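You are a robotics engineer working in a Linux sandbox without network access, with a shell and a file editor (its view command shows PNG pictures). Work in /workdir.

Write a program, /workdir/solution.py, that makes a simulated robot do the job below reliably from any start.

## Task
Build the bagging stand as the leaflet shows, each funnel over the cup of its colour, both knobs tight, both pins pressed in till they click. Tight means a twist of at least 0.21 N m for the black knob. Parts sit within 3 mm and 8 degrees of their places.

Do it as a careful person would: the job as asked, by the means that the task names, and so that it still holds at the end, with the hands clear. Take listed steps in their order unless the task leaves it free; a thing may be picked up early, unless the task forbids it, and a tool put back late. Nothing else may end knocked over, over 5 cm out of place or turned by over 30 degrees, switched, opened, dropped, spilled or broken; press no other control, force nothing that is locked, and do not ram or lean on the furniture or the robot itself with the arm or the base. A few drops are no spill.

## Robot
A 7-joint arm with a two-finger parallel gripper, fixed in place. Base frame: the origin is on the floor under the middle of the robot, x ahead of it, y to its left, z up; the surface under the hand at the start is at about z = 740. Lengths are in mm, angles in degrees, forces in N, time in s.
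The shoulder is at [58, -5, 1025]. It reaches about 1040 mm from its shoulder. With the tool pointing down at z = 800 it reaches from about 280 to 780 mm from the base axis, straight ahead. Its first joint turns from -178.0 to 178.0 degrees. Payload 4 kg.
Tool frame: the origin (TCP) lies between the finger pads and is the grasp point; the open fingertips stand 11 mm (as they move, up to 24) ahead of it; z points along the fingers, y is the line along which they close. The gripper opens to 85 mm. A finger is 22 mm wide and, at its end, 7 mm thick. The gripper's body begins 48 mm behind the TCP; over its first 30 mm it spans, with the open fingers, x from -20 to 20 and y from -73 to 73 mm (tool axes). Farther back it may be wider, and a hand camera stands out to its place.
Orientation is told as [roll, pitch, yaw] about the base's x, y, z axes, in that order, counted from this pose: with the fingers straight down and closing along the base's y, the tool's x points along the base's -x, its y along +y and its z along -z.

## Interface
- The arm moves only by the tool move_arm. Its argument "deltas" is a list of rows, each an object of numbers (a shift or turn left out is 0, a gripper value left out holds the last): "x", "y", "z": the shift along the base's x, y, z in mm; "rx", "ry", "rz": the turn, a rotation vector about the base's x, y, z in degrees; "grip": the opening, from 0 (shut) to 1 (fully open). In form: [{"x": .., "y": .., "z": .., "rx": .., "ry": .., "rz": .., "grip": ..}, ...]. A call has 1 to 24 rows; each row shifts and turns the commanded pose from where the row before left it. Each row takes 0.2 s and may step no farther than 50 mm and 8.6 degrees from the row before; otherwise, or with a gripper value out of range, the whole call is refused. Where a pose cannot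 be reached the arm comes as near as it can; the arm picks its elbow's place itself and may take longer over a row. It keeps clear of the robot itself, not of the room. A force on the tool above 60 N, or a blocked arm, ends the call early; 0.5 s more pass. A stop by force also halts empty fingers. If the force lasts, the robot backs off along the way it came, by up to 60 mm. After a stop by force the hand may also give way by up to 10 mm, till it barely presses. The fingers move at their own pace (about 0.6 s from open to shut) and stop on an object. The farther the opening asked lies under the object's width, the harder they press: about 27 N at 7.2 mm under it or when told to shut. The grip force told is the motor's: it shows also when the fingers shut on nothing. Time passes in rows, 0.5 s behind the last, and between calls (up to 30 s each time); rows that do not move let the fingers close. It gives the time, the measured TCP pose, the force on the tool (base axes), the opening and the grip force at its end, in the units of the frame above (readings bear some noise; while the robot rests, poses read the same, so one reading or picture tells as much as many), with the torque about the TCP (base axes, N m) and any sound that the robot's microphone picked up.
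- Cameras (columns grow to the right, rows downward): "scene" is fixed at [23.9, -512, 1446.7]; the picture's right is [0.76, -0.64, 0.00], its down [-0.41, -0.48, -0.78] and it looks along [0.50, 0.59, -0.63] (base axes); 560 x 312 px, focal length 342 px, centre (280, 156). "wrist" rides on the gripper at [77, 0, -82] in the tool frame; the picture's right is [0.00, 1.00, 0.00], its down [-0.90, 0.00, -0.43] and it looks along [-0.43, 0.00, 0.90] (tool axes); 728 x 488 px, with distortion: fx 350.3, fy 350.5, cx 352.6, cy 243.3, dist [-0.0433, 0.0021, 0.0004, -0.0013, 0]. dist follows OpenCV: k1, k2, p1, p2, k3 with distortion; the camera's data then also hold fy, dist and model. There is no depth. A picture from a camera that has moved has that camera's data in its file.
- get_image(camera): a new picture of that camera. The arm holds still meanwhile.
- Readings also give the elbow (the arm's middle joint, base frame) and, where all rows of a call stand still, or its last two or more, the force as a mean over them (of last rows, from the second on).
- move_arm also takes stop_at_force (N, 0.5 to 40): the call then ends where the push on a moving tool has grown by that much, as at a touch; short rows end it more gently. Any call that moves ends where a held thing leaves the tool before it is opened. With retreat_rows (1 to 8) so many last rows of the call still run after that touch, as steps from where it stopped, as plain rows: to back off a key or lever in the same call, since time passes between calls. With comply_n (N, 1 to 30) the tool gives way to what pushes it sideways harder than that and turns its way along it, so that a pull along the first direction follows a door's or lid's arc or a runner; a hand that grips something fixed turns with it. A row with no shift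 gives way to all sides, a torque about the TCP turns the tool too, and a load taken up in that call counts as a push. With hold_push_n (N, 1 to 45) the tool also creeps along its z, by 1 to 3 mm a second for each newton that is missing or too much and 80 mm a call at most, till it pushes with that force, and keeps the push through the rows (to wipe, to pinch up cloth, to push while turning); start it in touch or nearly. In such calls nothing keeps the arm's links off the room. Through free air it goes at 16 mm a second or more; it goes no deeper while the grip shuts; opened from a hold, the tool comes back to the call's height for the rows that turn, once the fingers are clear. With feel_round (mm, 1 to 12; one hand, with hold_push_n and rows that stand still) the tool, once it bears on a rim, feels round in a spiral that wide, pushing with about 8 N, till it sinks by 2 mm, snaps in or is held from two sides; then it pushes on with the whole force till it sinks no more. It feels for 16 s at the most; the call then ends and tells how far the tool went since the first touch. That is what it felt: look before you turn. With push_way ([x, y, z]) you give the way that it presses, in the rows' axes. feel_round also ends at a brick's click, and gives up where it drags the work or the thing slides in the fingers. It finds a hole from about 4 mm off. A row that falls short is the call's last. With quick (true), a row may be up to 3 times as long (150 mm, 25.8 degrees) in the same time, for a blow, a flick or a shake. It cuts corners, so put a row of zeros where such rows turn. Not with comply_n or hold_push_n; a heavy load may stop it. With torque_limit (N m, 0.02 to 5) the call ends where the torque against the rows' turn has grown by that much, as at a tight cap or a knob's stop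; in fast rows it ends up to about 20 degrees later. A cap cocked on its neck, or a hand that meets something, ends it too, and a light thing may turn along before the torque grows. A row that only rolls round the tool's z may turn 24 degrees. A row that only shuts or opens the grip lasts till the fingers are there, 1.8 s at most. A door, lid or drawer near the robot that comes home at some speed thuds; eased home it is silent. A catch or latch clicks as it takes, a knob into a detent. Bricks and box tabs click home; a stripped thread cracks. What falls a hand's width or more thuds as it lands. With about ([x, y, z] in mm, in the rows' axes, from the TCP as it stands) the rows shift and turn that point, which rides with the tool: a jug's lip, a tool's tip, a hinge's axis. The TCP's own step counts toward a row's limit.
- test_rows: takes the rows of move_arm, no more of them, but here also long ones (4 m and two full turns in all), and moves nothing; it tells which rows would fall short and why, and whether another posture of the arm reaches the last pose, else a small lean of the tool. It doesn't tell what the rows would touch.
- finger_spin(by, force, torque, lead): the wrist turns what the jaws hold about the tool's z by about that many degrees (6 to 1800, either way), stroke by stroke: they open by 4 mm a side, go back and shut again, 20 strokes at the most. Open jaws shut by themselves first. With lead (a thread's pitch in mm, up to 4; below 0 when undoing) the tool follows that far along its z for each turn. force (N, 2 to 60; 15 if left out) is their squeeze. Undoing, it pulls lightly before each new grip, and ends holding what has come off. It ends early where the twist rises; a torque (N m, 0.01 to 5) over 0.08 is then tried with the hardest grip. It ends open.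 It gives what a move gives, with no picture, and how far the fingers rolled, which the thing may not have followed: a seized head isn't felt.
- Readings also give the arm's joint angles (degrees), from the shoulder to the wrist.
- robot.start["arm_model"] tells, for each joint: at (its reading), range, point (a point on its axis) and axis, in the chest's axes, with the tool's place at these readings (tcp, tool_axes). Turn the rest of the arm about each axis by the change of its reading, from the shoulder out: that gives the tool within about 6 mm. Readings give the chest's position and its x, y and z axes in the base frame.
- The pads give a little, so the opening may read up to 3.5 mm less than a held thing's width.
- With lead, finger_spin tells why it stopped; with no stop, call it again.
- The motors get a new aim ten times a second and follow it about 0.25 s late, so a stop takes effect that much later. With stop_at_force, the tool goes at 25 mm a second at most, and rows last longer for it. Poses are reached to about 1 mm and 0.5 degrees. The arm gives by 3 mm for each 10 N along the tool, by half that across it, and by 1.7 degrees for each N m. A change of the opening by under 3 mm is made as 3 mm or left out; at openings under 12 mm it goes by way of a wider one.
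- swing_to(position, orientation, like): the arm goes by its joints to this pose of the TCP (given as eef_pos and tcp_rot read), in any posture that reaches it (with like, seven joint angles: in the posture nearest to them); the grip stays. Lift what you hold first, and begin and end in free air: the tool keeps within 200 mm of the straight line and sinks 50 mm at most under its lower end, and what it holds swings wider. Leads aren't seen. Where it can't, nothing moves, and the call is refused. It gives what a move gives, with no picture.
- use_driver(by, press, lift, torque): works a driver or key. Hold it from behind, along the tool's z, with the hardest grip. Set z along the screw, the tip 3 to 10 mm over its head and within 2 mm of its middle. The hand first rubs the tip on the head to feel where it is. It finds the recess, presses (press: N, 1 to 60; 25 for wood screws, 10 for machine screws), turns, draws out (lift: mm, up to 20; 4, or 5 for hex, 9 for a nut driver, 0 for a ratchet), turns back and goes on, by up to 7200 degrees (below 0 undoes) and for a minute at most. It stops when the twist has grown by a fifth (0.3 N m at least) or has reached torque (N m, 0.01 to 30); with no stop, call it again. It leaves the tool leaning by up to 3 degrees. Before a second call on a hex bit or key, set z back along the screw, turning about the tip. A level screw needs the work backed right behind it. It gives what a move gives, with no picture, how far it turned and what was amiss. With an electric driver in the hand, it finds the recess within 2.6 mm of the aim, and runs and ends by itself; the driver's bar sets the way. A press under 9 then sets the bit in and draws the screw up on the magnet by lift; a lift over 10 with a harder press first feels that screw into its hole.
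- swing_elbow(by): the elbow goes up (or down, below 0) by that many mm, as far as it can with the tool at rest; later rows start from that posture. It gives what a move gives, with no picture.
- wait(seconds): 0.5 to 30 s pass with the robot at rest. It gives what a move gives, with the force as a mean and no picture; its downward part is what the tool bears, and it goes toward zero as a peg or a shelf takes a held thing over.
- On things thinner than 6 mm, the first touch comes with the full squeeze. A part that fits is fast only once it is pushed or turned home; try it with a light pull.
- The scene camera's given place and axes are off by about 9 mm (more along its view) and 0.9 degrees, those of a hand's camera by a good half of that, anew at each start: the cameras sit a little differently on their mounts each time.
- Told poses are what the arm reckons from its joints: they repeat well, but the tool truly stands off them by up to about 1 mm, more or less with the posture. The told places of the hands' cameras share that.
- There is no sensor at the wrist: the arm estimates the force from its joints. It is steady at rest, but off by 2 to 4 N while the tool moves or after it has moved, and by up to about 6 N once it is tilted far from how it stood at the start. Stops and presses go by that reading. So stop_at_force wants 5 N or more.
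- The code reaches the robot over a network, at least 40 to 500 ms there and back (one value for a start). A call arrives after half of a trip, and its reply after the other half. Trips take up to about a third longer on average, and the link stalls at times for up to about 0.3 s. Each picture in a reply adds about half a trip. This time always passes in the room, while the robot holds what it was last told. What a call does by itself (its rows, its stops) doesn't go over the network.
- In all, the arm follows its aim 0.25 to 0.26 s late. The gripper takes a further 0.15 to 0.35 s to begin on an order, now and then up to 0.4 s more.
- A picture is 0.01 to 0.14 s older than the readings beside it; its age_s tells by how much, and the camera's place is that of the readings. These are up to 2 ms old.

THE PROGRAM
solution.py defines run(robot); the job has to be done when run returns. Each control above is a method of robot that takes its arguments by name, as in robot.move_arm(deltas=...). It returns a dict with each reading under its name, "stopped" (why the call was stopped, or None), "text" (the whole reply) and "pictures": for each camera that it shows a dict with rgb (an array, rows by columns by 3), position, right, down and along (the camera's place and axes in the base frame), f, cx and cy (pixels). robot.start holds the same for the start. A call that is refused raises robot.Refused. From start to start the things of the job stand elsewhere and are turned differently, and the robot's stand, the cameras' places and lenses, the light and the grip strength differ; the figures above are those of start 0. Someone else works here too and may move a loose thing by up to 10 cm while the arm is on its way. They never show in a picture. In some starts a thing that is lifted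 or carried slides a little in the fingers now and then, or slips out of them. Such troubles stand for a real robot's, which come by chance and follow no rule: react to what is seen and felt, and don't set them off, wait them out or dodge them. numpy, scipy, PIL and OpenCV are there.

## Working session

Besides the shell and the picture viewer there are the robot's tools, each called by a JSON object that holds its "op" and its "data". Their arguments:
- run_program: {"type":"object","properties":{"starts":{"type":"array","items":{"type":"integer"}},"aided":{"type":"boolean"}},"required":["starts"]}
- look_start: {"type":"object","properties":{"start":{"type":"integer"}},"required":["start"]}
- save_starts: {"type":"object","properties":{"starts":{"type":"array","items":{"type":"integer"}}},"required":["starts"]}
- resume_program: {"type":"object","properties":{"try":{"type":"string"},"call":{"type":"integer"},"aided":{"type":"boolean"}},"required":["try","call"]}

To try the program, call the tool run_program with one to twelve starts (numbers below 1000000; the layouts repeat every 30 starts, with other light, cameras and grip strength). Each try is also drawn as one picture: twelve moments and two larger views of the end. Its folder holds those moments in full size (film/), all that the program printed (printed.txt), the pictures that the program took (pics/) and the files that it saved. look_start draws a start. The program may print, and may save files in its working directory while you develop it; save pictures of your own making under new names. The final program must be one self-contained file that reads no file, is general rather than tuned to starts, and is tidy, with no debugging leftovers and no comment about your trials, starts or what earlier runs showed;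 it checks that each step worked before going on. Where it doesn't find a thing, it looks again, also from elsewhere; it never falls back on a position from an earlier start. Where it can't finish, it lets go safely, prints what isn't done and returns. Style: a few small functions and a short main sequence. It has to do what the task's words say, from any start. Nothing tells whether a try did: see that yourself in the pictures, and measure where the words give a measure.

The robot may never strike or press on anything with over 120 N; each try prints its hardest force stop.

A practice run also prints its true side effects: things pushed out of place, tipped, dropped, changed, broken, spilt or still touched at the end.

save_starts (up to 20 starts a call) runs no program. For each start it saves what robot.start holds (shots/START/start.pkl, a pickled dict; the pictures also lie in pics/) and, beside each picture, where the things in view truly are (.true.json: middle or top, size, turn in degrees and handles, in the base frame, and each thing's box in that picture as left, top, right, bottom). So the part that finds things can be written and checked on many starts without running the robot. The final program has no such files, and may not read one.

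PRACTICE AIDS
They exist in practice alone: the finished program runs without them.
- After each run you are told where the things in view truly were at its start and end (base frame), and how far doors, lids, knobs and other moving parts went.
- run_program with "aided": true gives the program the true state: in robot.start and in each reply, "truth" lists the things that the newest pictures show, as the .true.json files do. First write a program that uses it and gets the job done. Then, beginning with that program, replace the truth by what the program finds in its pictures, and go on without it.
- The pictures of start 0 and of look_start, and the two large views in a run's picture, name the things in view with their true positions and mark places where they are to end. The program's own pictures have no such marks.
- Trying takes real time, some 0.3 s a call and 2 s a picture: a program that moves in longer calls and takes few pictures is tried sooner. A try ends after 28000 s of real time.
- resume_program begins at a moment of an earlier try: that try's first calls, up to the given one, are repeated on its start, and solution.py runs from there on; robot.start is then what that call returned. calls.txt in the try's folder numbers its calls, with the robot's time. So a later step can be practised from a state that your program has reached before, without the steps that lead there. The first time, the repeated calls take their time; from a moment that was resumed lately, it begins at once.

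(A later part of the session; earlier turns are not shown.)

```bash
cd /workdir; cat dev/src/30_fit.py dev/src/40_find.py
```

```text
# ---------------------------------------------------------------- fitting shapes to pictures

class View:
    """A picture of the hand camera, with the pose of the hand that took it."""

    def __init__(self, picture, tool, width, mount, correction):
        self.picture, self.rgb, self.tool, self.mount = picture, picture["rgb"], tool, mount
        self.smooth = cv2.GaussianBlur(self.rgb.astype(np.float32), (0, 0), 0.6)
        self.lens = picture.get("dist", np.zeros(5))
        self.hand = [part.moved(self.tool) for part in hand(round(width)) if part.place[2] > -65]
        self.correct(correction)

    def correct(self, correction):
        """Takes in how the camera differs from its data: shift, turn, focal length (per cent) and centre."""
        picture = self.picture
        self.camera = self.tool @ self.mount @ nudge(correction[:6])
        self.focal = np.array([picture["f"], picture.get("fy", picture["f"])]) * (1 + correction[6] / 100)
        self.centre = np.array([picture["cx"], picture["cy"]]) + correction[7:]

    @property
    def eye(self):
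        return self.camera[:3, 3]

    def project(self, points):
        """The pixels of points of the base frame; those out of the lens's field go far off."""
        seen = (points - self.eye) @ self.camera[:3, :3]
        depth = np.maximum(seen[..., 2], 1)
        x, y = np.clip(seen[..., 0] / depth, -1.7, 1.7), np.clip(seen[..., 1] / depth, -1.7, 1.7)
        k1, k2, p1, p2 = self.lens[:4]
        r2 = x * x + y * y
        gain = 1 + k1 * r2 + k2 * r2 * r2 + 2 * (p1 * y + p2 * x)
        return np.stack([x * gain + p2 * r2, y * gain + p1 * r2], -1) * self.focal + self.centre

    def frames(self, pixels, margin=3):
        return ((pixels > margin) & (pixels < np.array(self.rgb.shape[1::-1]) - 1 - margin)).all(-1)


def camera_pose(picture):
    axes = np.c_[picture["right"], picture["down"], picture["along"]]
    return pose(picture["position"], Rotation.from_matrix(axes).as_matrix())


def sample(image, pixels):
    return cv2.remap(image, pixels.astype(np.float32), None, cv2.INTER_LINEAR)


def visible_edges(view, things, others):
    """The edge points of the things that nothing hides, with their tangents."""
    edges = np.vstack([apply_to_edges(thing.pose, thing.shape.edges(thing.local(view.eye))) for thing in things])
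    edges = edges[view.frames(view.project(edges[:, :3]))]
    if len(edges):
        sights = unit(edges[:, :3] - view.eye)
        for thing in [*things, *others, *view.hand]:
            way, size = thing.place - view.eye, norm(thing.shape.half)
            if len(edges) and (sights @ way).max() ** 2 > way @ way - size ** 2:
                shown = ~thing.hides(edges[:, :3], view.eye)
                edges, sights = edges[shown], sights[shown]
    return edges


def match_edges(view, edges, reach):
    """For each edge point: the way across the edge, the pixels to the picture's edge, and its clarity."""
    pixels = view.project(edges[:, :3])
    along = unit(view.project(edges[:, :3] + 0.05 * edges[:, 3:]) - pixels)
    across = along[:, ::-1] * [-1, 1]
    steps = np.arange(-reach - 1, reach + 1.1, 0.5)
    lines = pixels[:, None] + steps[:, None] * across[:, None]
    colours = sum(sample(view.smooth, lines + side * along[:, None]) for side in (-1, 0, 1)) / 3
    slope = norm(colours[:, 2:] - colours[:, :-2], axis=2)
    before, peak, after = slope[:, :-2], slope[:, 1:-1], slope[:, 2:]
    contrast = peak / (colours[:, 2:-2].mean(2) + 40)
    merit = ((peak >= before) & (peak > after)) * np.sqrt(contrast) * np.exp(-(steps[2:-2] / reach) ** 2)
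    best = np.arange(len(edges)), merit.argmax(1)
    offset = steps[2:-2][best[1]] + 0.25 * (before - after)[best] / np.minimum((before + after - 2 * peak)[best], -1e-6)
    clarity = np.clip((contrast[best] - 0.02) / 0.05, 0, 1) * (merit[best] > 0)
    return across, np.clip(offset, -reach - 1, reach + 1), clarity


def twist_rows(points, gradients, frame):
    """How much small shifts and turns of a frame move its points along the gradients."""
    points, gradients = (points - frame[:3, 3]) @ frame[:3, :3], gradients @ frame[:3, :3]
    return np.c_[gradients, np.radians(np.cross(points, gradients))]


def edge_equations(view, edges, reach, frame):
    """Rows for a move of the frame (six) and a correction of the camera (nine), then the offset to meet and its weight."""
    across, offset, clarity = match_edges(view, edges, reach)
    seen = (edges[:, :3] - view.eye) @ view.camera[:3, :3]
    sideways = across * view.focal / seen[:, 2:]
    outward = (sideways * seen[:, :2]).sum(1)
    gradients = np.c_[sideways, -outward / seen[:, 2]] @ view.camera[:3, :3].T
    return np.c_[twist_rows(edges[:, :3], gradients, frame), -twist_rows(edges[:, :3], gradients, view.camera),
                 outward / 100, across, offset, clarity]


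def robust_step(rows, offsets, clarity, reach, spread, strayed):
    """Least squares that heeds no outliers, with a pull back to where the fit began."""
    pull, step = 0.5 / np.square(spread), np.zeros(len(spread))
    for _ in range(4):
        weighted = rows.T * clarity / (1 + ((offsets - rows @ step) / (0.3 * reach)) ** 2)
        step = np.linalg.solve(weighted @ rows + np.diag(pull), weighted @ offsets - pull * strayed)
    return step


def fit(views, things, frame, spread, reaches, others=()):
    """Moves the frame that carries the things till their edges meet the pictures'. Gives it and a score (0 to 1)."""
    strayed, score = np.zeros(6), 0.0
    for reach in reaches:
        placed = [thing.moved(frame) for thing in things]
        seen = [(view, visible_edges(view, placed, others)) for view in views]
        rows = [edge_equations(view, edges, reach, frame) for view, edges in seen if len(edges)]
        if sum(map(len, rows)) < 8:
            return frame, 0.0
        rows = np.vstack(rows)
        step = robust_step(rows[:, :6], rows[:, -2], rows[:, -1], reach, spread, strayed)
        frame, strayed = frame @ nudge(step), strayed + step
        score = np.mean(rows[:, -1] * np.exp(-0.5 * (rows[:, -2] - rows[:, :6] @ step) ** 2 / 0.7 ** 2))
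    return frame, score


def refit(thing, views, others, spread=(5, 5, 5, 15, 15, 15), reaches=(5, 4, 3, 2, 2)):
    found, score = fit(views, [replace(thing, pose=np.eye(4))], thing.pose, spread, reaches, others)
    return replace(thing, pose=found, score=score)


def shift_by_fingers(views):
    """The camera's shift that lays the open fingers' edges on the mean of the views, where all else is blurred."""
    view, mean = views[0], np.mean([view.smooth.mean(2) for view in views], 0)
    strength = cv2.GaussianBlur(np.sqrt(np.hypot(*np.gradient(np.log(mean + 20)))), (0, 0), 1)
    steps = np.arange(-15, 15.1, 0.5)
    shifts = np.stack(np.meshgrid(steps, steps, 2 * steps[::2]), -1).reshape(len(steps), -1, 3)
    points = apply(view.tool, FINGER_EDGES[::3, :3])
    scores = [sample(strength, view.project(points - (row @ view.camera[:3, :3].T)[:, None])).sum(1) for row in shifts]
    return shifts.reshape(-1, 3)[np.argmax(scores)]


def calibrate(views, board):
    """Fits the board's pose and the camera's correction together, on the board's edges and the fingers'."""
    spread = [30, 30, 1.5, 0.001, 0.001, 5] + [5, 5, 5, 0.5, 0.5, 0.5, 1, 3, 3]
    strayed = np.r_[np.zeros(6), shift_by_fingers(views), np.zeros(6)]
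    for reach in (14, 10, 8, 6, 4, 3, 2, 2, 2):
        rows, placed = [], [thing.moved(board) for thing in LANDMARKS]
        for view in views:
            view.correct(strayed[6:])
            edges, fingers = visible_edges(view, placed, []), apply_to_edges(view.tool, FINGER_EDGES)
            rows += [edge_equations(view, edges, reach, board)] if len(edges) else []
            rows += [edge_equations(view, fingers, 3, board) * (np.arange(17) >= 6)]
        rows = np.vstack(rows)
        step = robust_step(rows[:, :-2], rows[:, -2], rows[:, -1], reach, spread, strayed)
        board, strayed = board @ nudge(step[:6]), strayed + step
    sc = rows[:, -1] * np.exp(-rows[:, -2] ** 2); log("cal scores", sc[rows[:, 0] != 0].mean(), sc[rows[:, 0] == 0].mean())  # dbg
    return board, strayed[6:]


# ---------------------------------------------------------------- finding things

def neutral_colours(view):
    """The picture as hue, saturation and brightness, with its grey surfaces made neutral and 1 bright."""
    pixels = view.smooth[::4, ::4].reshape(-1, 3)
    grey = pixels[(pixels.min(1) > 0.68 * pixels.max(1)) & (pixels.min(1) > 80)]
    return cv2.cvtColor(view.smooth / np.median(np.r_[grey, [[160] * 3]], 0).astype(np.float32), cv2.COLOR_RGB2HSV)


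def disc(radius, inner=0):
    radii = np.hypot(*np.mgrid[-int(radius):int(radius) + 1, -int(radius):int(radius) + 1])
    return ((radii >= inner) & (radii <= radius)).astype(np.uint8)


def washer_mask(saturation, brightness, scale):
    """A white washer may look like the table; what marks it is a dark spot in a pale ring (scale: pixels per mm)."""
    shade, face = cv2.GaussianBlur(np.log(brightness + 0.1), (0, 0), scale), disc(8.2 * scale, 6.8 * scale)
    around = cv2.erode(shade, face)
    spots = (around - shade) * (around > -0.75) * (cv2.filter2D(saturation, -1, face / face.sum()) < 0.22)
    middles = (spots == cv2.dilate(spots, disc(16 * scale))) * np.clip((spots - 0.04) / 0.12, 0, 1)
    return cv2.dilate(middles, disc(11 * scale))


@lru_cache(maxsize=24)
def colour_masks(view):
    hue, saturation, brightness = np.moveaxis(neutral_colours(view), 2, 0)

    def tinted(middle, spread, least):
        return (abs(wrap(hue - middle)) < spread) & (saturation > least)

    fingers = np.zeros(hue.shape, np.uint8)
    for part in view.hand:
        cv2.fillConvexPoly(fingers, cv2.convexHull(view.project(part.corners).astype(np.int32)), 1)
    glare = view.smooth[..., :2].min(2) > 246
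    yellow = ndimage.binary_dilation(tinted(50, 14, 0.48), iterations=12, mask=glare & tinted(60, 25, 0.14))
    masks = dict(red=tinted(-4, 19, 0.48), yellow=yellow, blue=tinted(228, 24, 0.28), green=tinted(138, 40, 0.2),
                 wood=tinted(28, 12, 0.17), glare=glare,
                 black=np.clip((0.62 - brightness) / 0.2, 0, 1) * (saturation < 0.35),
                 white=washer_mask(saturation, brightness, view.focal[0] / (view.eye[2] - TABLE_Z - BOARD_TOP)))
    free = 1 - cv2.dilate(fingers, np.ones((11, 11)))
    return {colour: (255.0 * mask * free).astype(np.uint8) for colour, mask in dict(masks, free=1).items()}


def colour_at(view, colour, points):
    """Whether the picture shows the colour at these points of the base frame."""
    pixels = view.project(points).astype(np.float32)
    flat = np.pad(pixels.reshape(-1, 2), ((0, -(pixels.size // 2) % 1024), (0, 0))).reshape(-1, 1024, 2)
    return sample(colour_masks(view)[colour], flat).ravel()[:pixels.size // 2].reshape(pixels.shape[:-1]) / 255


def find_board(views):
    """Matches the outline of the board's bare wood with the views. Gives its pose and how well it matches."""
    cell = 5
    x, y = np.meshgrid(np.arange(-300, 1200, cell), np.arange(-800, 1000, cell))
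    ground = np.stack([x, y, np.full(x.shape, TABLE_Z + BOARD_TOP)], -1)
    votes = sum(2 * colour_at(view, "wood", ground) - colour_at(view, "free", ground) for view in views)
    around = np.stack([*np.meshgrid(*[np.arange(-450, 451, cell)] * 2), np.full((181, 181), 15)], -1)
    best = (0, None)
    for yaw in range(0, 360, 3):
        points = around @ turn(yaw * Z)
        outside = BOARD.distance(points - 10 * Z)
        wood = (outside < 0) & (BASE.distance(points) > 0)
        pattern = (2.0 * wood - (outside < 35)).astype(np.float32)
        match = cv2.filter2D(np.clip(votes, -1, 1), -1, pattern, borderType=cv2.BORDER_CONSTANT) / abs(pattern).sum()
        if match.max() > best[0]:
            best = (match.max(), pose(ground.reshape(-1, 3)[match.argmax()] - BOARD_TOP * Z, turn(yaw * Z)))
    return best[1], best[0]


def slants(image):
    """An image's edges, all about equally strong, as vectors at twice the angle of their normals."""
    dx, dy = [cv2.Sobel(image, -1, *order, scale=1 / 8) for order in ((1, 0), (0, 1))]
    slant = np.dstack([(dx * dx - dy * dy).sum(2), 2 * (dx * dy).sum(2)])
    return slant / (norm(slant, axis=2, keepdims=True) + 20)


def slants_along(tangents):
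    x, y = tangents[:, 0], tangents[:, 1]
    return np.c_[y * y - x * x, -2 * x * y]


def slide_search(views, thing, frame, ranges):
    """Slides the frame that carries a thing over x, y and yaw ranges, to where its edges show best."""
    shifts = np.array([(x, y, 0) for x in ranges[0] for y in ranges[1]], float)
    scores = np.zeros((len(ranges[2]), len(shifts)))
    for view in views:
        edges = thing.shape.edges(thing.moved(frame).local(view.eye))
        edges = edges[np.linspace(0, len(edges) - 1, 150).astype(int)]
        slant = cv2.GaussianBlur(slants(view.smooth) * (colour_masks(view)["free"][..., None] > 0), (0, 0), 2)
        for row, yaw in zip(scores, ranges[2]):
            placed = frame @ pose(rotation=turn(yaw * Z)) @ thing.pose
            points = apply(placed, edges[:, :3])
            wanted = slants_along(unit(view.project(apply(placed, edges[:, :3] + edges[:, 3:])) - view.project(points)))
            row += (sample(slant, view.project(points + (shifts @ frame[:3, :3].T)[:, None])) * wanted).sum((1, 2))
    yaw, shift = np.unravel_index(scores.argmax(), scores.shape)
    start = frame @ pose(shifts[shift], turn(ranges[2][yaw] * Z))
    return fit(views, [thing], start, (8, 8, 1, 0.1, 0.1, 4), (6, 4, 3, 2, 2))


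def find_leaflet(views, board):
    ranges = np.arange(-120, 121, 4), np.arange(-50, 51, 3), np.arange(-12, 12.1, 1)
    return slide_search(views, LEAFLET, board @ pose((0, 215, 0)), ranges)


def read_colour_order(views, leaflet):
    """The funnels' colours from left to right in the leaflet's picture from above."""
    def shown(order):
        return sum(colour_at(view, colour, apply(leaflet, spot)).sum()
                   for view in views for colour, spot in zip(order, FUNNELS_ON_LEAFLET))
    return max(itertools.permutations(("blue", "yellow", "red")), key=shown)


@lru_cache(maxsize=None)
def attitudes(shape):
    """The ways in which a part may be turned as it lies about."""
    if isinstance(shape, Block):
        return [turn(yaw * Z) @ turn(pitch * Y) @ turn(roll * X)
                for yaw in range(0, 180, 12) for pitch in (0, -18, 18) for roll in (0, -25, 25, 90)]
    if shape is WASHER:
        return [np.eye(3)] + [turn(yaw * Z) @ turn(42 * Y) for yaw in range(0, 360, 45)]
    tilts = (0, 18, 36, 54, 72, 90) + (() if shape in (TUBE, PIN) else (110, 135, 180))
    return [turn(yaw * Z) @ turn(tilt * Y) for tilt in tilts
            for yaw in np.linspace(0, 360, 1 + int(23 * np.sin(np.radians(tilt))), endpoint=False)]


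def masking(colour):
    """What may show in place of this colour where a thing of it is."""
    return {"red", "yellow", "blue", "green", "glare" if colour == "yellow" else colour} - {colour}


class Space:
    """A grid of points in the board's frame; tells how well each agrees with a colour in the views."""
    CELL = 3

    def __init__(self, views, board, low, high, blockers, false_leads):
        self.views, self.board, self.low, self.high, self.blockers = views, board, low, high, blockers
        self.false_leads = false_leads
        axes = [np.arange(a, b, self.CELL, dtype=np.float32) for a, b in zip(low, high)]
        layers = np.stack(np.meshgrid(*axes, indexing="ij"), -1)
        self.points = np.array([apply(board, layer).astype(np.float32) for layer in layers])
        self.pixels = [np.array([view.project(layer.reshape(-1, 3)).round().astype(np.int16) for layer in self.points])
                       for view in views]

    def merit(self, thing):
        """A find's score, halved for each time that a close look found nothing there."""
        return thing.score * 0.5 ** sum(norm(thing.place - lead) < 15 for lead in self.false_leads)

    @lru_cache(maxsize=1)
    def agreement(self, colour):
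        hits = sum(cv2.remap(colour_masks(view)[colour], pixels, None, cv2.INTER_NEAREST) / np.float32(255)
                   for view, pixels in zip(self.views, self.pixels))
        hits = hits.reshape(self.points.shape[:3])
        likely = hits > 1
        points, seen = self.points[likely], 0.3
        for view in self.views if len(points) else ():
            hidden = np.any([thing.hides(points, view.eye) for thing in self.blockers], 0)
            hit = colour_at(view, colour, points)
            others = sum(colour_at(view, other, points) for other in masking(colour))
            hits[likely] -= hit * hidden
            seen = seen + np.maximum(colour_at(view, "free", points) - 0.7 * others, hit) * ~hidden
        hits[likely] /= seen
        return hits * likely

    def spots(self, shape, colour, known):
        """The cells where the middle of such a part may be: in that colour, near a support, and on no other part."""
        core = ndimage.uniform_filter(self.agreement(colour), max(3, int(1.2 * shape.half.min() / self.CELL) | 1))
        cells = np.argwhere(core > 0.4)
        points = self.points[tuple(cells.T)]
        gaps = np.array([thing.distance(points) for thing in known])
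        free = (gaps > 0.5 * shape.half.min()).all(0)
        free &= gaps[[thing.name != "leaflet" for thing in known]].min(0) < shape.half.max() + 6
        for thing in known:
            level = abs(thing.local(points * (1, 1, 0) + thing.place * Z))
            free &= (level > thing.shape.half + 0.7 * shape.half.min()).any(1) | (thing.colour != colour)
        return cells[free][np.argsort(-core[tuple(cells[free].T)])[:5000]]

    def guesses(self, shape, colour, known):
        """For each spot of that colour, the poses that keep most of the shape inside it."""
        cells = self.spots(shape, colour, known)
        skin = shape.rims[np.linspace(0, len(shape.rims) - 1, 70).astype(int), :3]
        skin = np.r_[skin * (1 - 1.5 / shape.half), skin[::3] * (0.8, 0.8, 0.3)]
        padded, turns = np.pad(self.agreement(colour), 16), attitudes(shape)
        strides = np.array(padded.strides) // padded.itemsize
        cover = np.array([padded.ravel()[((cells + 16) @ strides)[:, None]
                                         + np.round(skin @ way.T / self.CELL).astype(int) @ strides].mean(1)
                          for way in turns])
        while cover.size and cover.max() > 0.3:
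            apart = norm((cells - cells[cover.max(0).argmax()])[:, :2], axis=1) * self.CELL
            near = apart < 4 + 0.7 * shape.half.max()
            local, cells_near = cover[:, near], cells[near]
            ranked = sorted({0, *np.argsort(-local.max(1))[:8]})
            yield [pose(self.points[tuple(cells_near[local[k].argmax()])], self.board[:3, :3] @ turns[k]) for k in ranked]
            cover, cells = cover[:, ~near], cells[~near]


def unexplained(view, known):
    """A mask of the picture without the hand and without the edges of known things."""
    mask = colour_masks(view)["free"].copy()
    for thing in known:
        edges = apply_to_edges(thing.pose, thing.shape.edges(thing.local(view.eye)))
        edges = edges[view.frames(view.project(edges[:, :3]), -30) & ~thing.hides(edges[:, :3], view.eye)]
        ends = edges[:, None, :3] + edges[:, None, 3:] * [[-1], [1]] * max(2, thing.shape.half.max() / 24)
        cv2.polylines(mask, view.project(ends).round().astype(np.int32), False, 0, 5)
    return mask


def outline_guesses(space, shape, known):
    """For a part that its colour does not give away: the poses, with its axis level or flat, where its outline shows."""
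    flat, cell = (turn(90 * Y), 1.5) if isinstance(shape, Lathe) else (np.eye(3), 2.5)
    outline = apply_to_edges(pose(rotation=flat), shape.edges(1000 * flat[2]))
    middles = np.array([0, BOARD_TOP, BASE_TOP]) - outline[:, 2].min()
    outline, reach = outline[outline[:, 2] > -0.5], int(norm(shape.half) / cell) + 2
    grid = np.stack(np.meshgrid(*[np.arange(a, b, cell) for a, b in zip(space.low[:2], space.high[:2])], 0), -1)[:, :, 0]
    masks, found = [unexplained(view, known) for view in space.views], []
    for middle in middles:
        ground, slant, seen = apply(space.board, grid + (middle + np.percentile(outline[:, 2], 30)) * Z), 0, 0.7
        for view, mask in zip(space.views, masks):
            pixels = view.project(ground)
            slant = slant + slants(sample(view.smooth, pixels)) * (sample(mask, pixels) > 250)[..., None]
            seen = seen + (sample(colour_masks(view)["free"], pixels) > 250)[..., None]
        slant = cv2.GaussianBlur(slant / seen, (0, 0), 0.8)
        open_air = space.blockers[0].distance(apply(space.board, grid + middle * Z)) > shape.half.min()
        for yaw in np.arange(0, 360 if shape is PAD else 180, 200 / reach):
            edges, pattern = apply_to_edges(pose(rotation=turn(yaw * Z)), outline), np.zeros((2 * reach + 1,) * 2 + (2,))
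            np.add.at(pattern, tuple((edges[:, 1::-1] / cell + reach).round().astype(int).T), slants_along(edges[:, 3:]))
            match = sum(cv2.filter2D(slant[..., k], -1, pattern[..., k]) for k in (0, 1)) * open_air
            peaks = np.flatnonzero(match == cv2.dilate(match, np.ones((15, 15))))
            found += [(match.flat[k], space.board @ pose(grid.reshape(-1, 3)[k] + middle * Z, turn(yaw * Z) @ flat))
                      for k in peaks[np.argsort(-match.flat[peaks])[:8]]]
    poses = [guess for _, guess in sorted(found, key=lambda option: -option[0])]
    while poses:
        near = [norm((guess - poses[0])[:2, 3]) < 15 for guess in poses]
        yield list(itertools.compress(poses, near))[:4]
        poses = list(itertools.compress(poses, np.logical_not(near)))


def colour_share(thing, views, others):
    """How much of a thing shows in its colour."""
    points, hits, seen = apply(thing.pose, thing.shape.rims[:, :3] * (1 - 1.5 / thing.shape.half)), 0, 10
    for view in views:
        shown = ~np.any([other.hides(points, view.eye) for other in others], 0)
        masked = sum(colour_at(view, other, points) for other in masking(thing.colour))
        hit = colour_at(view, thing.colour, points)
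        hits += hit @ shown
        seen += np.maximum(colour_at(view, "free", points) - 0.7 * masked, hit) @ (0.4 + 0.6 * shown)
    return hits / seen


def gap_under(thing, others):
    return min(other.distance(apply(thing.pose, thing.shape.rims[:, :3])).min() for other in others)


def evidence(thing, views, others):
    """How much of the pictures a fitted thing explains: edges that show count for it, the others against it."""
    likely = 0.8 if thing.pose[2, 2] < -0.5 and thing.shape is not KEEPER else 1
    return likely * (thing.score - 0.25) * sum(len(visible_edges(view, [thing], others)) for view in views)


def flipped(part):
    """The part in the other attitude that has much the same outline."""
    return replace(part, pose=part.pose @ pose(rotation=turn((90 if part.shape is KEEPER else 180) * X)))


def mouth_first(cup, views):
    """The cup with its z out of its mouth: the end that looks much darker inside than on its rim."""
    def hollowness(end):
        rings = apply(end.pose, [ring(radius, CUP.half[2], 24)[:, :3] for radius in (19.5, 15, 12, 8, 4)])
        facing = [view for view in views if angle_between(view.eye - rings[0].mean(0), end.pose[:3, 2]) < 70
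                  and colour_at(view, "free", rings).mean() > 0.8]
        shades = [np.log(sample(view.smooth, view.project(rings)).max(2) + 10) for view in facing]
        log("hollow", [round(float(np.median(s[0]) - np.percentile(s[1:], 20)), 2) for s in shades]) if 50 < tilt_of(end) < 130 and end.score > .5 and len(views) == 5 else 0  # dbg
        return sum(np.median(shade[0]) - np.percentile(shade[1:], 20) - 0.43 for shade in shades)

    return max((cup, flipped(cup)), key=hollowness)


def best_fit(part, guesses, views, others):
    """Fits the part from each guess, then tries the best one slid along, flipped, higher and lower."""
    def best_of(starts, reaches):
        tries = [refit(replace(part, pose=start), views, others, reaches=reaches) for start in starts]
        return max(tries, key=lambda thing: evidence(thing, views, others))

    close = any(norm(view.eye - guesses[0][:3, 3]) < 280 for view in views)
    best = best_of(guesses, (9, 7, 5, 4, 3) if close else (5, 4, 3))
    if part.shape in (KEEPER, TUBE):
        length = np.eye(3)[part.shape.half.argmax()]
        best = best_of([best.pose @ pose(slide * length) for slide in (0, -7, 7, -14, 14)], (6, 4, 3))
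    lifts = 0, 5, -5, -np.clip(gap_under(best, others), -12, 12)
    best = best_of([pose(lift * Z) @ end.pose for lift in lifts for end in (best, flipped(best))], (4, 3, 2, 2))
    return mouth_first(best, views) if part.shape is CUP else best


def standing_out(thing, views, others):
    """How sure it is that a thing's edges are its own: enough show, round no bare wood, and a pin's end with it."""
    shown = min(sum(len(visible_edges(view, [thing], others)) for view in views) / 110, 1)
    if thing.shape is not PIN:
        inside = apply(thing.pose, thing.shape.rims[:, :3] * 0.8)
        return shown * (1 - sum(colour_at(view, "wood", inside).mean() for view in views) / max(len(views), 1))
    beyond = [replace(thing, pose=thing.pose @ pose(end * PIN.half * Z)) for end in (-2, 2)]
    running_on = max(refit(copy, views, [], [0.3] * 6, [2]).score for copy in beyond)
    return shown * np.clip(1.5 - 1.5 * running_on / (thing.score + 0.01), 0, 1)


def best_spot(space, part, known, spots, likeness):
    """The best fit of a part among the first few spots, or None."""
    found = []
    for guesses in itertools.islice(spots, 10):
        spot = guesses[0][:3, 3]
        views = [view for view in space.views if colour_at(view, "free", spot[None])[0] > 0.5]
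        others = [thing for thing in known if thing.distance(spot) < 90 + part.shape.half.max()]
        best = best_fit(part, guesses + [hint for hint in part.hints if norm(hint[:3, 3] - spot) < 25], views, others)
        gap = gap_under(best, [thing for thing in others if thing.name != "leaflet"])
        resting = np.exp(-(max(abs(gap) - (7 if part.shape is PAD else 4), 0) / 6) ** 2)
        found.append(replace(best, score=best.score * resting * likeness(best, views, others) * (len(views) > 1)))
        log("   spot", found[-1].score, best.score, apply(inv(space.board), best.place), tilt_of(best)) if VERBOSE else 0  # dbg
        if space.merit(found[-1]) > 0.62:
            break
    return max(found, key=space.merit, default=None)


def find_part(space, part, known):
    """The best match for a part among the spots with its colour or outline that no known thing takes up, or None."""
    found = part.colour and best_spot(space, part, known, space.guesses(part.shape, part.colour, known), colour_share)
    if not part.colour or part.shape is WASHER and not (found and space.merit(found) > 0.42):
        spots = itertools.chain(([hint] for hint in part.hints), outline_guesses(space, part.shape, known))
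        options = [found, best_spot(space, part, known, spots, standing_out)]
        found = max(filter(None, options), key=space.merit, default=None)
    return found
```

```bash
cd /workdir; cat dev/src/50_arm.py
```

```text
# ---------------------------------------------------------------- the arm

SHOULDER, UPPER_ARM, FOREARM, WRIST_TO_TCP = np.array([60, 0, 1025.0]), 420.8, 314.4, 309.5
JOINT_AXES, JOINT_LIMITS = [Z, Y, -Z, Y, -Z, Y, -Z], np.array([175, 126, 175, 145, 175, 117, 175])
NEAREST, FARTHEST = 255, 722
MAST = [box("mast", (-105, 145, 700), (-58, 192, 1500)), box("head", (-60, 70, 1490), (10, 280, 1560))]


class Trouble(Exception):
    """A step that did not work out."""


class Refusal(Trouble):
    """A call that the robot did not take."""


def tool_at(joints):
    frame = pose(SHOULDER)
    for axis, angle, length in zip(JOINT_AXES, joints, (0, UPPER_ARM, 0, FOREARM, 0, WRIST_TO_TCP, 0)):
        frame = frame @ pose(rotation=turn(axis * angle)) @ pose(length * Z)
    return frame @ pose(rotation=turn(180 * Z))


def wrist_of(tool):
    return tool[:3, 3] - WRIST_TO_TCP * tool[:3, 2] - SHOULDER


def strain(joints):
    """How uncomfortable postures are: elbow out, wrist twisted, joints near their ends."""
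    return (np.square(joints[..., 2::2] / (45, 70, 130)).sum(-1) / 2
            + np.square(np.maximum(25 + abs(joints) - JOINT_LIMITS, 0)).sum(-1) / 400)


def mast_room(joints, tool):
    """The room between the arm's links and the robot's own mast."""
    bearing, stoop = np.radians(joints[..., 0]), np.radians(joints[..., 1])
    elbow = UPPER_ARM * np.stack([np.sin(stoop) * np.cos(bearing), np.sin(stoop) * np.sin(bearing), np.cos(stoop)], -1)
    corners = np.broadcast_arrays(0 * X, elbow, wrist_of(tool), tool[:3, 3] - SHOULDER)
    points = SHOULDER + np.concatenate(np.linspace(corners[:-1], corners[1:], 7))
    return np.minimum(*[part.distance(points).min(0) for part in MAST]) - 45


def posture(tool):
    """The most comfortable joint angles for a tool pose, and their cost (inf: out of reach)."""
    wrist = wrist_of(tool)
    if not NEAREST - 1 < norm(wrist) < FARTHEST + 1:
        return None, np.inf
    q4 = np.arccos((wrist @ wrist - UPPER_ARM ** 2 - FOREARM ** 2) / (2 * UPPER_ARM * FOREARM))
    q3 = np.radians(np.arange(-70, 71, 7))
    ahead, aside = FOREARM * np.sin(q4) * np.array([np.cos(q3), -np.sin(q3)])
    out = np.sqrt(np.maximum(wrist[:2] @ wrist[:2] - aside ** 2, 1))
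    q2 = np.arctan2(out, wrist[2]) - np.arctan2(ahead, UPPER_ARM + FOREARM * np.cos(q4))
    q1 = np.arctan2(wrist[1], wrist[0]) - np.arctan2(aside, out)
    forearm = Rotation.from_euler("ZYZ", np.c_[q1, q2, -q3]).as_matrix() @ turn(np.degrees(q4) * Y)
    rest = forearm.transpose(0, 2, 1) @ tool[:3, :3] @ turn(180 * Z)
    joints = np.degrees(np.c_[q1, q2, q3, np.full(len(q3), q4), -np.arctan2(rest[:, 1, 2], rest[:, 0, 2]),
                              np.arccos(np.clip(rest[:, 2, 2], -1, 1)), -np.arctan2(rest[:, 2, 1], -rest[:, 2, 0])])
    joints = np.r_[joints, wrap(joints * (1, 1, 1, 1, 1, -1, 1) + (0, 0, 0, 0, 180, 0, 180))]
    room = mast_room(joints, tool) if wrist[0] < 200 else 50
    costs = strain(joints) + max(norm(wrist) - 690, 0) / 30 + np.maximum(45 - room, 0) / 20
    costs[(abs(joints) > JOINT_LIMITS - 3).any(1) | np.tile(out < 50, 2) | (room < 5)] = np.inf
    return joints[costs.argmin()], costs.min()


def within_reach(tool):
    """The pose, shifted towards or away from the robot as far as needed to be reached."""
    wrist = wrist_of(tool)
    out = np.sqrt(max(np.clip(norm(wrist), NEAREST, FARTHEST) ** 2 - wrist[2] ** 2, 0))
    return pose(unit(wrist * (1, 1, 0)) * (out - norm(wrist[:2]))) @ tool


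def between(start, goal):
    """Poses along the straight way to the goal; the hand's camera never swings round by the robot's side."""
    def split(tool):
        lean = turn_onto(-Z, tool[:3, 2])
        bearing, facing = [np.degrees(np.arctan2(way[1], way[0])) for way in (tool[:3, 3], lean.T @ tool[:3, 0])]
        return np.r_[tool[:3, 3], turn_of(lean), bearing + wrap(facing - bearing)]

    a, b = split(start), split(goal)
    b[6] = a[6] + wrap(b[6] - a[6]) if abs(wrap(b[6] - a[6])) < 25 else b[6]
    count = int(max(norm((b - a)[:3]) / 40, (norm((b - a)[3:6]) + abs(b - a)[6]) / 8)) + 1
    return [pose(v[:3], turn(v[3:6]) @ turn((v[6] + 180) * Z) @ TOOL_DOWN) for v in np.linspace(a, b, count + 1)[1:]]


def difference(a, b):
    """How far apart two poses are, in mm and in degrees."""
    return norm(a[:3, 3] - b[:3, 3]), norm(turn_of(a[:3, :3] @ b[:3, :3].T))


class Arm:
    """The robot's controls in terms of tool poses."""

    def __init__(self, robot):
        self.robot, self.correction, self.heard = robot, np.zeros(9), ""
        self.held, self.span = None, 0      # the part in the fingers (in the tool's frame) and its width between them
        self.read(robot.start)
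        self.aim = self.tool
        self.mount = inv(self.tool) @ camera_pose(robot.start["pictures"]["wrist"])

    def read(self, reply):
        self.tool = pose(reply["eef_pos"], Rotation.from_euler("xyz", reply["tcp_rot"], True).as_matrix() @ TOOL_DOWN)
        self.width, self.joints = reply["grip_width"], np.array(reply["joint angles"])
        self.force, self.stopped, self.text = np.array(reply["wrist_force"]), reply.get("stopped"), reply.get("text", "")
        self.heard += str(reply.get("heard") or "")
        self.calls = getattr(self, "calls", -1) + 1; self.reply = reply  # dbg
        log(f"#{self.calls}", self.tool[:3, 3].round(1), self.joints.round(), self.force, self.width, f"t={reply['time_s']:.0f}/{time.time() - T0:.0f}", (self.stopped or "")[:60], reply.get("heard", ""))  # dbg

    def command(self, control, **arguments):
        try:
            self.read(getattr(self.robot, control)(**arguments))
        except self.robot.Refused as refusal:
            log("REFUSED", control, arguments.get("like"))  # dbg
            raise Refusal(f"{control} was refused: {refusal}") from None
        self.aim = self.tool

    def follow(self, poses, width=None, **options):
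        """Moves through the poses, a row each. Tells whether nothing stopped it."""
        for first in range(0, len(poses), 24):
            chain = [self.aim, *poses[first:first + 24]]
            steps = [np.r_[b[:3, 3] - a[:3, 3], turn_of(b[:3, :3] @ a[:3, :3].T)] for a, b in zip(chain, chain[1:])]
            rows = [dict(zip(("x", "y", "z", "rx", "ry", "rz"), step.tolist())) for step in steps]
            grip = {} if width is None else {"grip": float(np.clip(width / 85, 0, 1))}
            self.command("move_arm", deltas=[{**row, **grip} for row in rows], **options)
            if self.stopped or max(difference(self.tool, chain[-1])) > 6:
                return False
            self.aim = chain[-1]
        return True

    def go(self, goal, **options):
        return self.follow(between(self.aim, goal), **options)

    def trim(self, goal):
        """Moves to the goal in free air, and once more if the measured pose falls short of it."""
        self.go(goal)
        shift, angle = difference(self.tool, goal)
        if 1.2 < shift < 10 or 0.5 < angle < 5:
            self.aim = self.tool
            self.go(goal)

    def roll_to(self, goal):
        """Goes to a nearby pose that differs mostly by a roll, in the long rows that rolling allows."""
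        way = between(self.aim, goal)
        rolls = [turn_of(b[:3, :3] @ a[:3, :3].T)[2] for a, b in zip([self.aim, *way], way)]
        steps = np.linspace(-sum(rolls), 0, 2 + int(abs(sum(rolls)) / 24))
        self.go(goal @ pose(rotation=turn(-steps[0] * Z)))
        self.follow([goal @ pose(rotation=turn(-step * Z)) for step in steps[1:]])

    def grip(self, width):
        self.follow([self.aim], width)

    def swing(self, joints):
        """Goes straight by the joints, in legs so short that the tool hardly bows off a straight line."""
        for count in range(1, 9):
            stops = np.linspace(self.joints, joints, 2 * count + 1)
            places = np.array([tool_at(stop)[:3, 3] for stop in stops])
            bows = places[1::2] - (places[:-1:2] + places[2::2]) / 2
            if norm(bows, axis=1).max() < 100 and bows[:, 2].min() > -20:
                break
        for stop in stops[2::2]:
            angles = Rotation.from_matrix(tool_at(stop)[:3, :3] @ TOOL_DOWN).as_euler("xyz", True)
            self.command("swing_to", position=tool_at(stop)[:3, 3].tolist(), orientation=angles.tolist(), like=stop.tolist())
            log("swung", self.joints - stop)  # dbg

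    def strained(self, bearable):
        """Whether the joints have drifted into a posture that much less comfortable than needed."""
        best, _ = posture(self.tool)
        return best is not None and strain(self.joints) > strain(best) + bearable

    def flips_for(self, goal):
        """Whether the wrist has to bend over to its other side for the goal, which rows do badly."""
        best, _ = posture(goal)
        return best is not None and best[5] * self.joints[5] < 0 and abs(best[5] - self.joints[5]) > 50

    def look(self):
        reply = self.robot.get_image(camera="wrist")
        self.calls += 1; self.truth = reply.get("truth"); log(f"#{self.calls} look"); SHOTS[self.calls] = self.tool, self.width  # dbg
        return View(reply["pictures"]["wrist"], self.tool, self.width, self.mount, self.correction)

    def looking(self, eye, target, top):
        """The tool pose that puts the camera at the eye, facing the target, with the picture's top that way."""
        along = unit(target - eye)
        right = unit(np.cross(along, top))
        return within_reach(pose(eye, np.c_[right, np.cross(along, right), along]) @ inv(self.mount))


# ---------------------------------------------------------------- keeping clear

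def skin_of(thing, spacing):
    """Points all over the outside of a thing."""
    half = thing.shape.half
    if isinstance(thing.shape, Block):
        grid = np.array(list(itertools.product(*[np.linspace(-h, h, 2 + int(2 * h / spacing)) for h in half])))
        return apply(thing.pose, grid[np.isclose(abs(grid), half).any(1)])
    corners = thing.shape.section
    outline = np.vstack([np.linspace(a, b, 1 + int(norm(b - a) / spacing), endpoint=False)
                         for a, b in zip(corners, np.roll(corners, -1, 0))])
    return apply(thing.pose, np.vstack([ring(r, z, 6 + int(6.3 * r / spacing))[:, :3] for r, z in outline if r > 0]))


@lru_cache(maxsize=None)
def hand_skin(width):
    """Points on the hand, each with the berth it needs: little at the fingertips, more farther back."""
    points = np.vstack([skin_of(part, 5 if part.place[2] > -20 else 9 if part.place[2] > -110 else 15)
                        for part in hand(width)])
    return np.c_[points, np.interp(fingertip(width) - points[:, 2], (0, 15, 110, 250), (0.7, 1.5, 4, 12))]


def room_for(tool, skin, obstacles, enough=30):
    """The least room to spare between the skin's points, carried by the tool, and the obstacles."""
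    points, room = apply(tool, skin[:, :3]), enough
    low, high = points.min(0) - enough, points.max(0) + enough
    for thing in obstacles:
        least, most = thing.bounds
        if (least < high).all() and (most > low).all():
            near = ((points > least - room - 12) & (points < most + room + 12)).all(1)
            room = np.min(thing.distance(points[near]) - skin[near, 3], initial=room)
            if room < 0:
                break
    return room


def clear_way(start, goal, skin, obstacles):
    """The lowest way up, across and down that keeps a good berth; a long way also clears things not known of."""
    rooms = [min(room_for(end, skin, obstacles), 3) - 1 for end in (start, goal)]
    stray = [box("stray", (-2000, -2000, 0), (2000, 2000, TABLE_Z + 70))] if difference(start, goal)[0] > 60 else []
    for height in min(start[2, 3], goal[2, 3]) + np.arange(0, 320 + abs(start - goal)[2, 3], 25):
        over_start, over_goal = [pose(max(height - end[2, 3], 0) * Z) @ end for end in (start, goal)]
        legs = [between(over_start, over_goal), between(start, over_start), between(over_goal, goal)]
        across, up, down = [[within_reach(tool) for tool in leg] for leg in legs]
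        checks = (across[::-1], obstacles + stray, 14), (up, obstacles, rooms[0]), (down, obstacles, rooms[1])
        if all(room_for(tool, skin, things) >= least for leg, things, least in checks for tool in leg):
            way = [start, *up, *across, *down]
            return [tool for a, b in zip(way, way[1:]) if max(difference(a, b)) > 1e-3
                    for tool in (between(a, b) if difference(a, b)[0] > 48 else [b])]
    raise Trouble("no clear way")


def straighten(arm, goal, skin, obstacles):
    """Swings, clear of everything, into the comfortable posture for a pose over the goal."""
    def aloft(tool):
        poses = [within_reach(pose(rise * Z) @ tool) for rise in range(0, 260, 20)]
        poses = [lifted for lifted in poses if np.isfinite(posture(lifted)[1])] or poses[:1]
        return max(poses, key=lambda lifted: room_for(lifted, skin, obstacles, 70) + min(lifted[2, 3], TABLE_Z + 180))

    def room_at(joints):
        return min(room_for(tool_at(joints), skin, obstacles, 50), 20 + mast_room(joints, tool_at(joints)))

    arm.follow(clear_way(arm.aim, aloft(arm.tool), skin, obstacles))
    start, end = arm.joints, posture(aloft(goal))[0]
    if end is None:
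        return
    least = min(room_at(start), room_at(end)) - 5
    for lift, away in sorted(itertools.product(range(0, 60, 8), (0, 25, 50)), key=sum):
        detour = np.linspace(start, end, 9)[[1, 7]] - (away, lift, 0, 0, 0, 0, 0)
        stops = [start, *detour, end] if lift or away else [start, end]
        sweep = np.vstack([np.linspace(a, b, 2 + int(abs(b - a).max() / 5)) for a, b in zip(stops, stops[1:])])
        if all(room_at(joints) >= least for joints in sweep):
            log("straighten", start.round(), end.round(), lift, away, least)  # dbg
            with suppress(Refusal):
                for stop in stops[1:]:
                    arm.swing(stop)
            return


def travel(arm, goal, obstacles, width=None, bearable=1.3):
    """Takes the hand, and what it holds, to the goal without touching anything, and into a fair posture."""
    skin = hand_skin(round(max(arm.width, width or 0)))
    if arm.held:
        skin = np.r_[skin, np.pad(skin_of(arm.held, 8), ((0, 0), (0, 1)))]
    for attempt in range(3):
        if attempt or arm.flips_for(goal):
            straighten(arm, goal, skin, obstacles)
        arrived = arm.follow(clear_way(arm.aim, goal, skin, obstacles), width)
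        if arm.stopped:
            raise Trouble(f"stopped on the way: {arm.stopped}")
        if arrived and (attempt or not arm.strained(bearable)):
            return
    raise Trouble("could not reach a pose")
```

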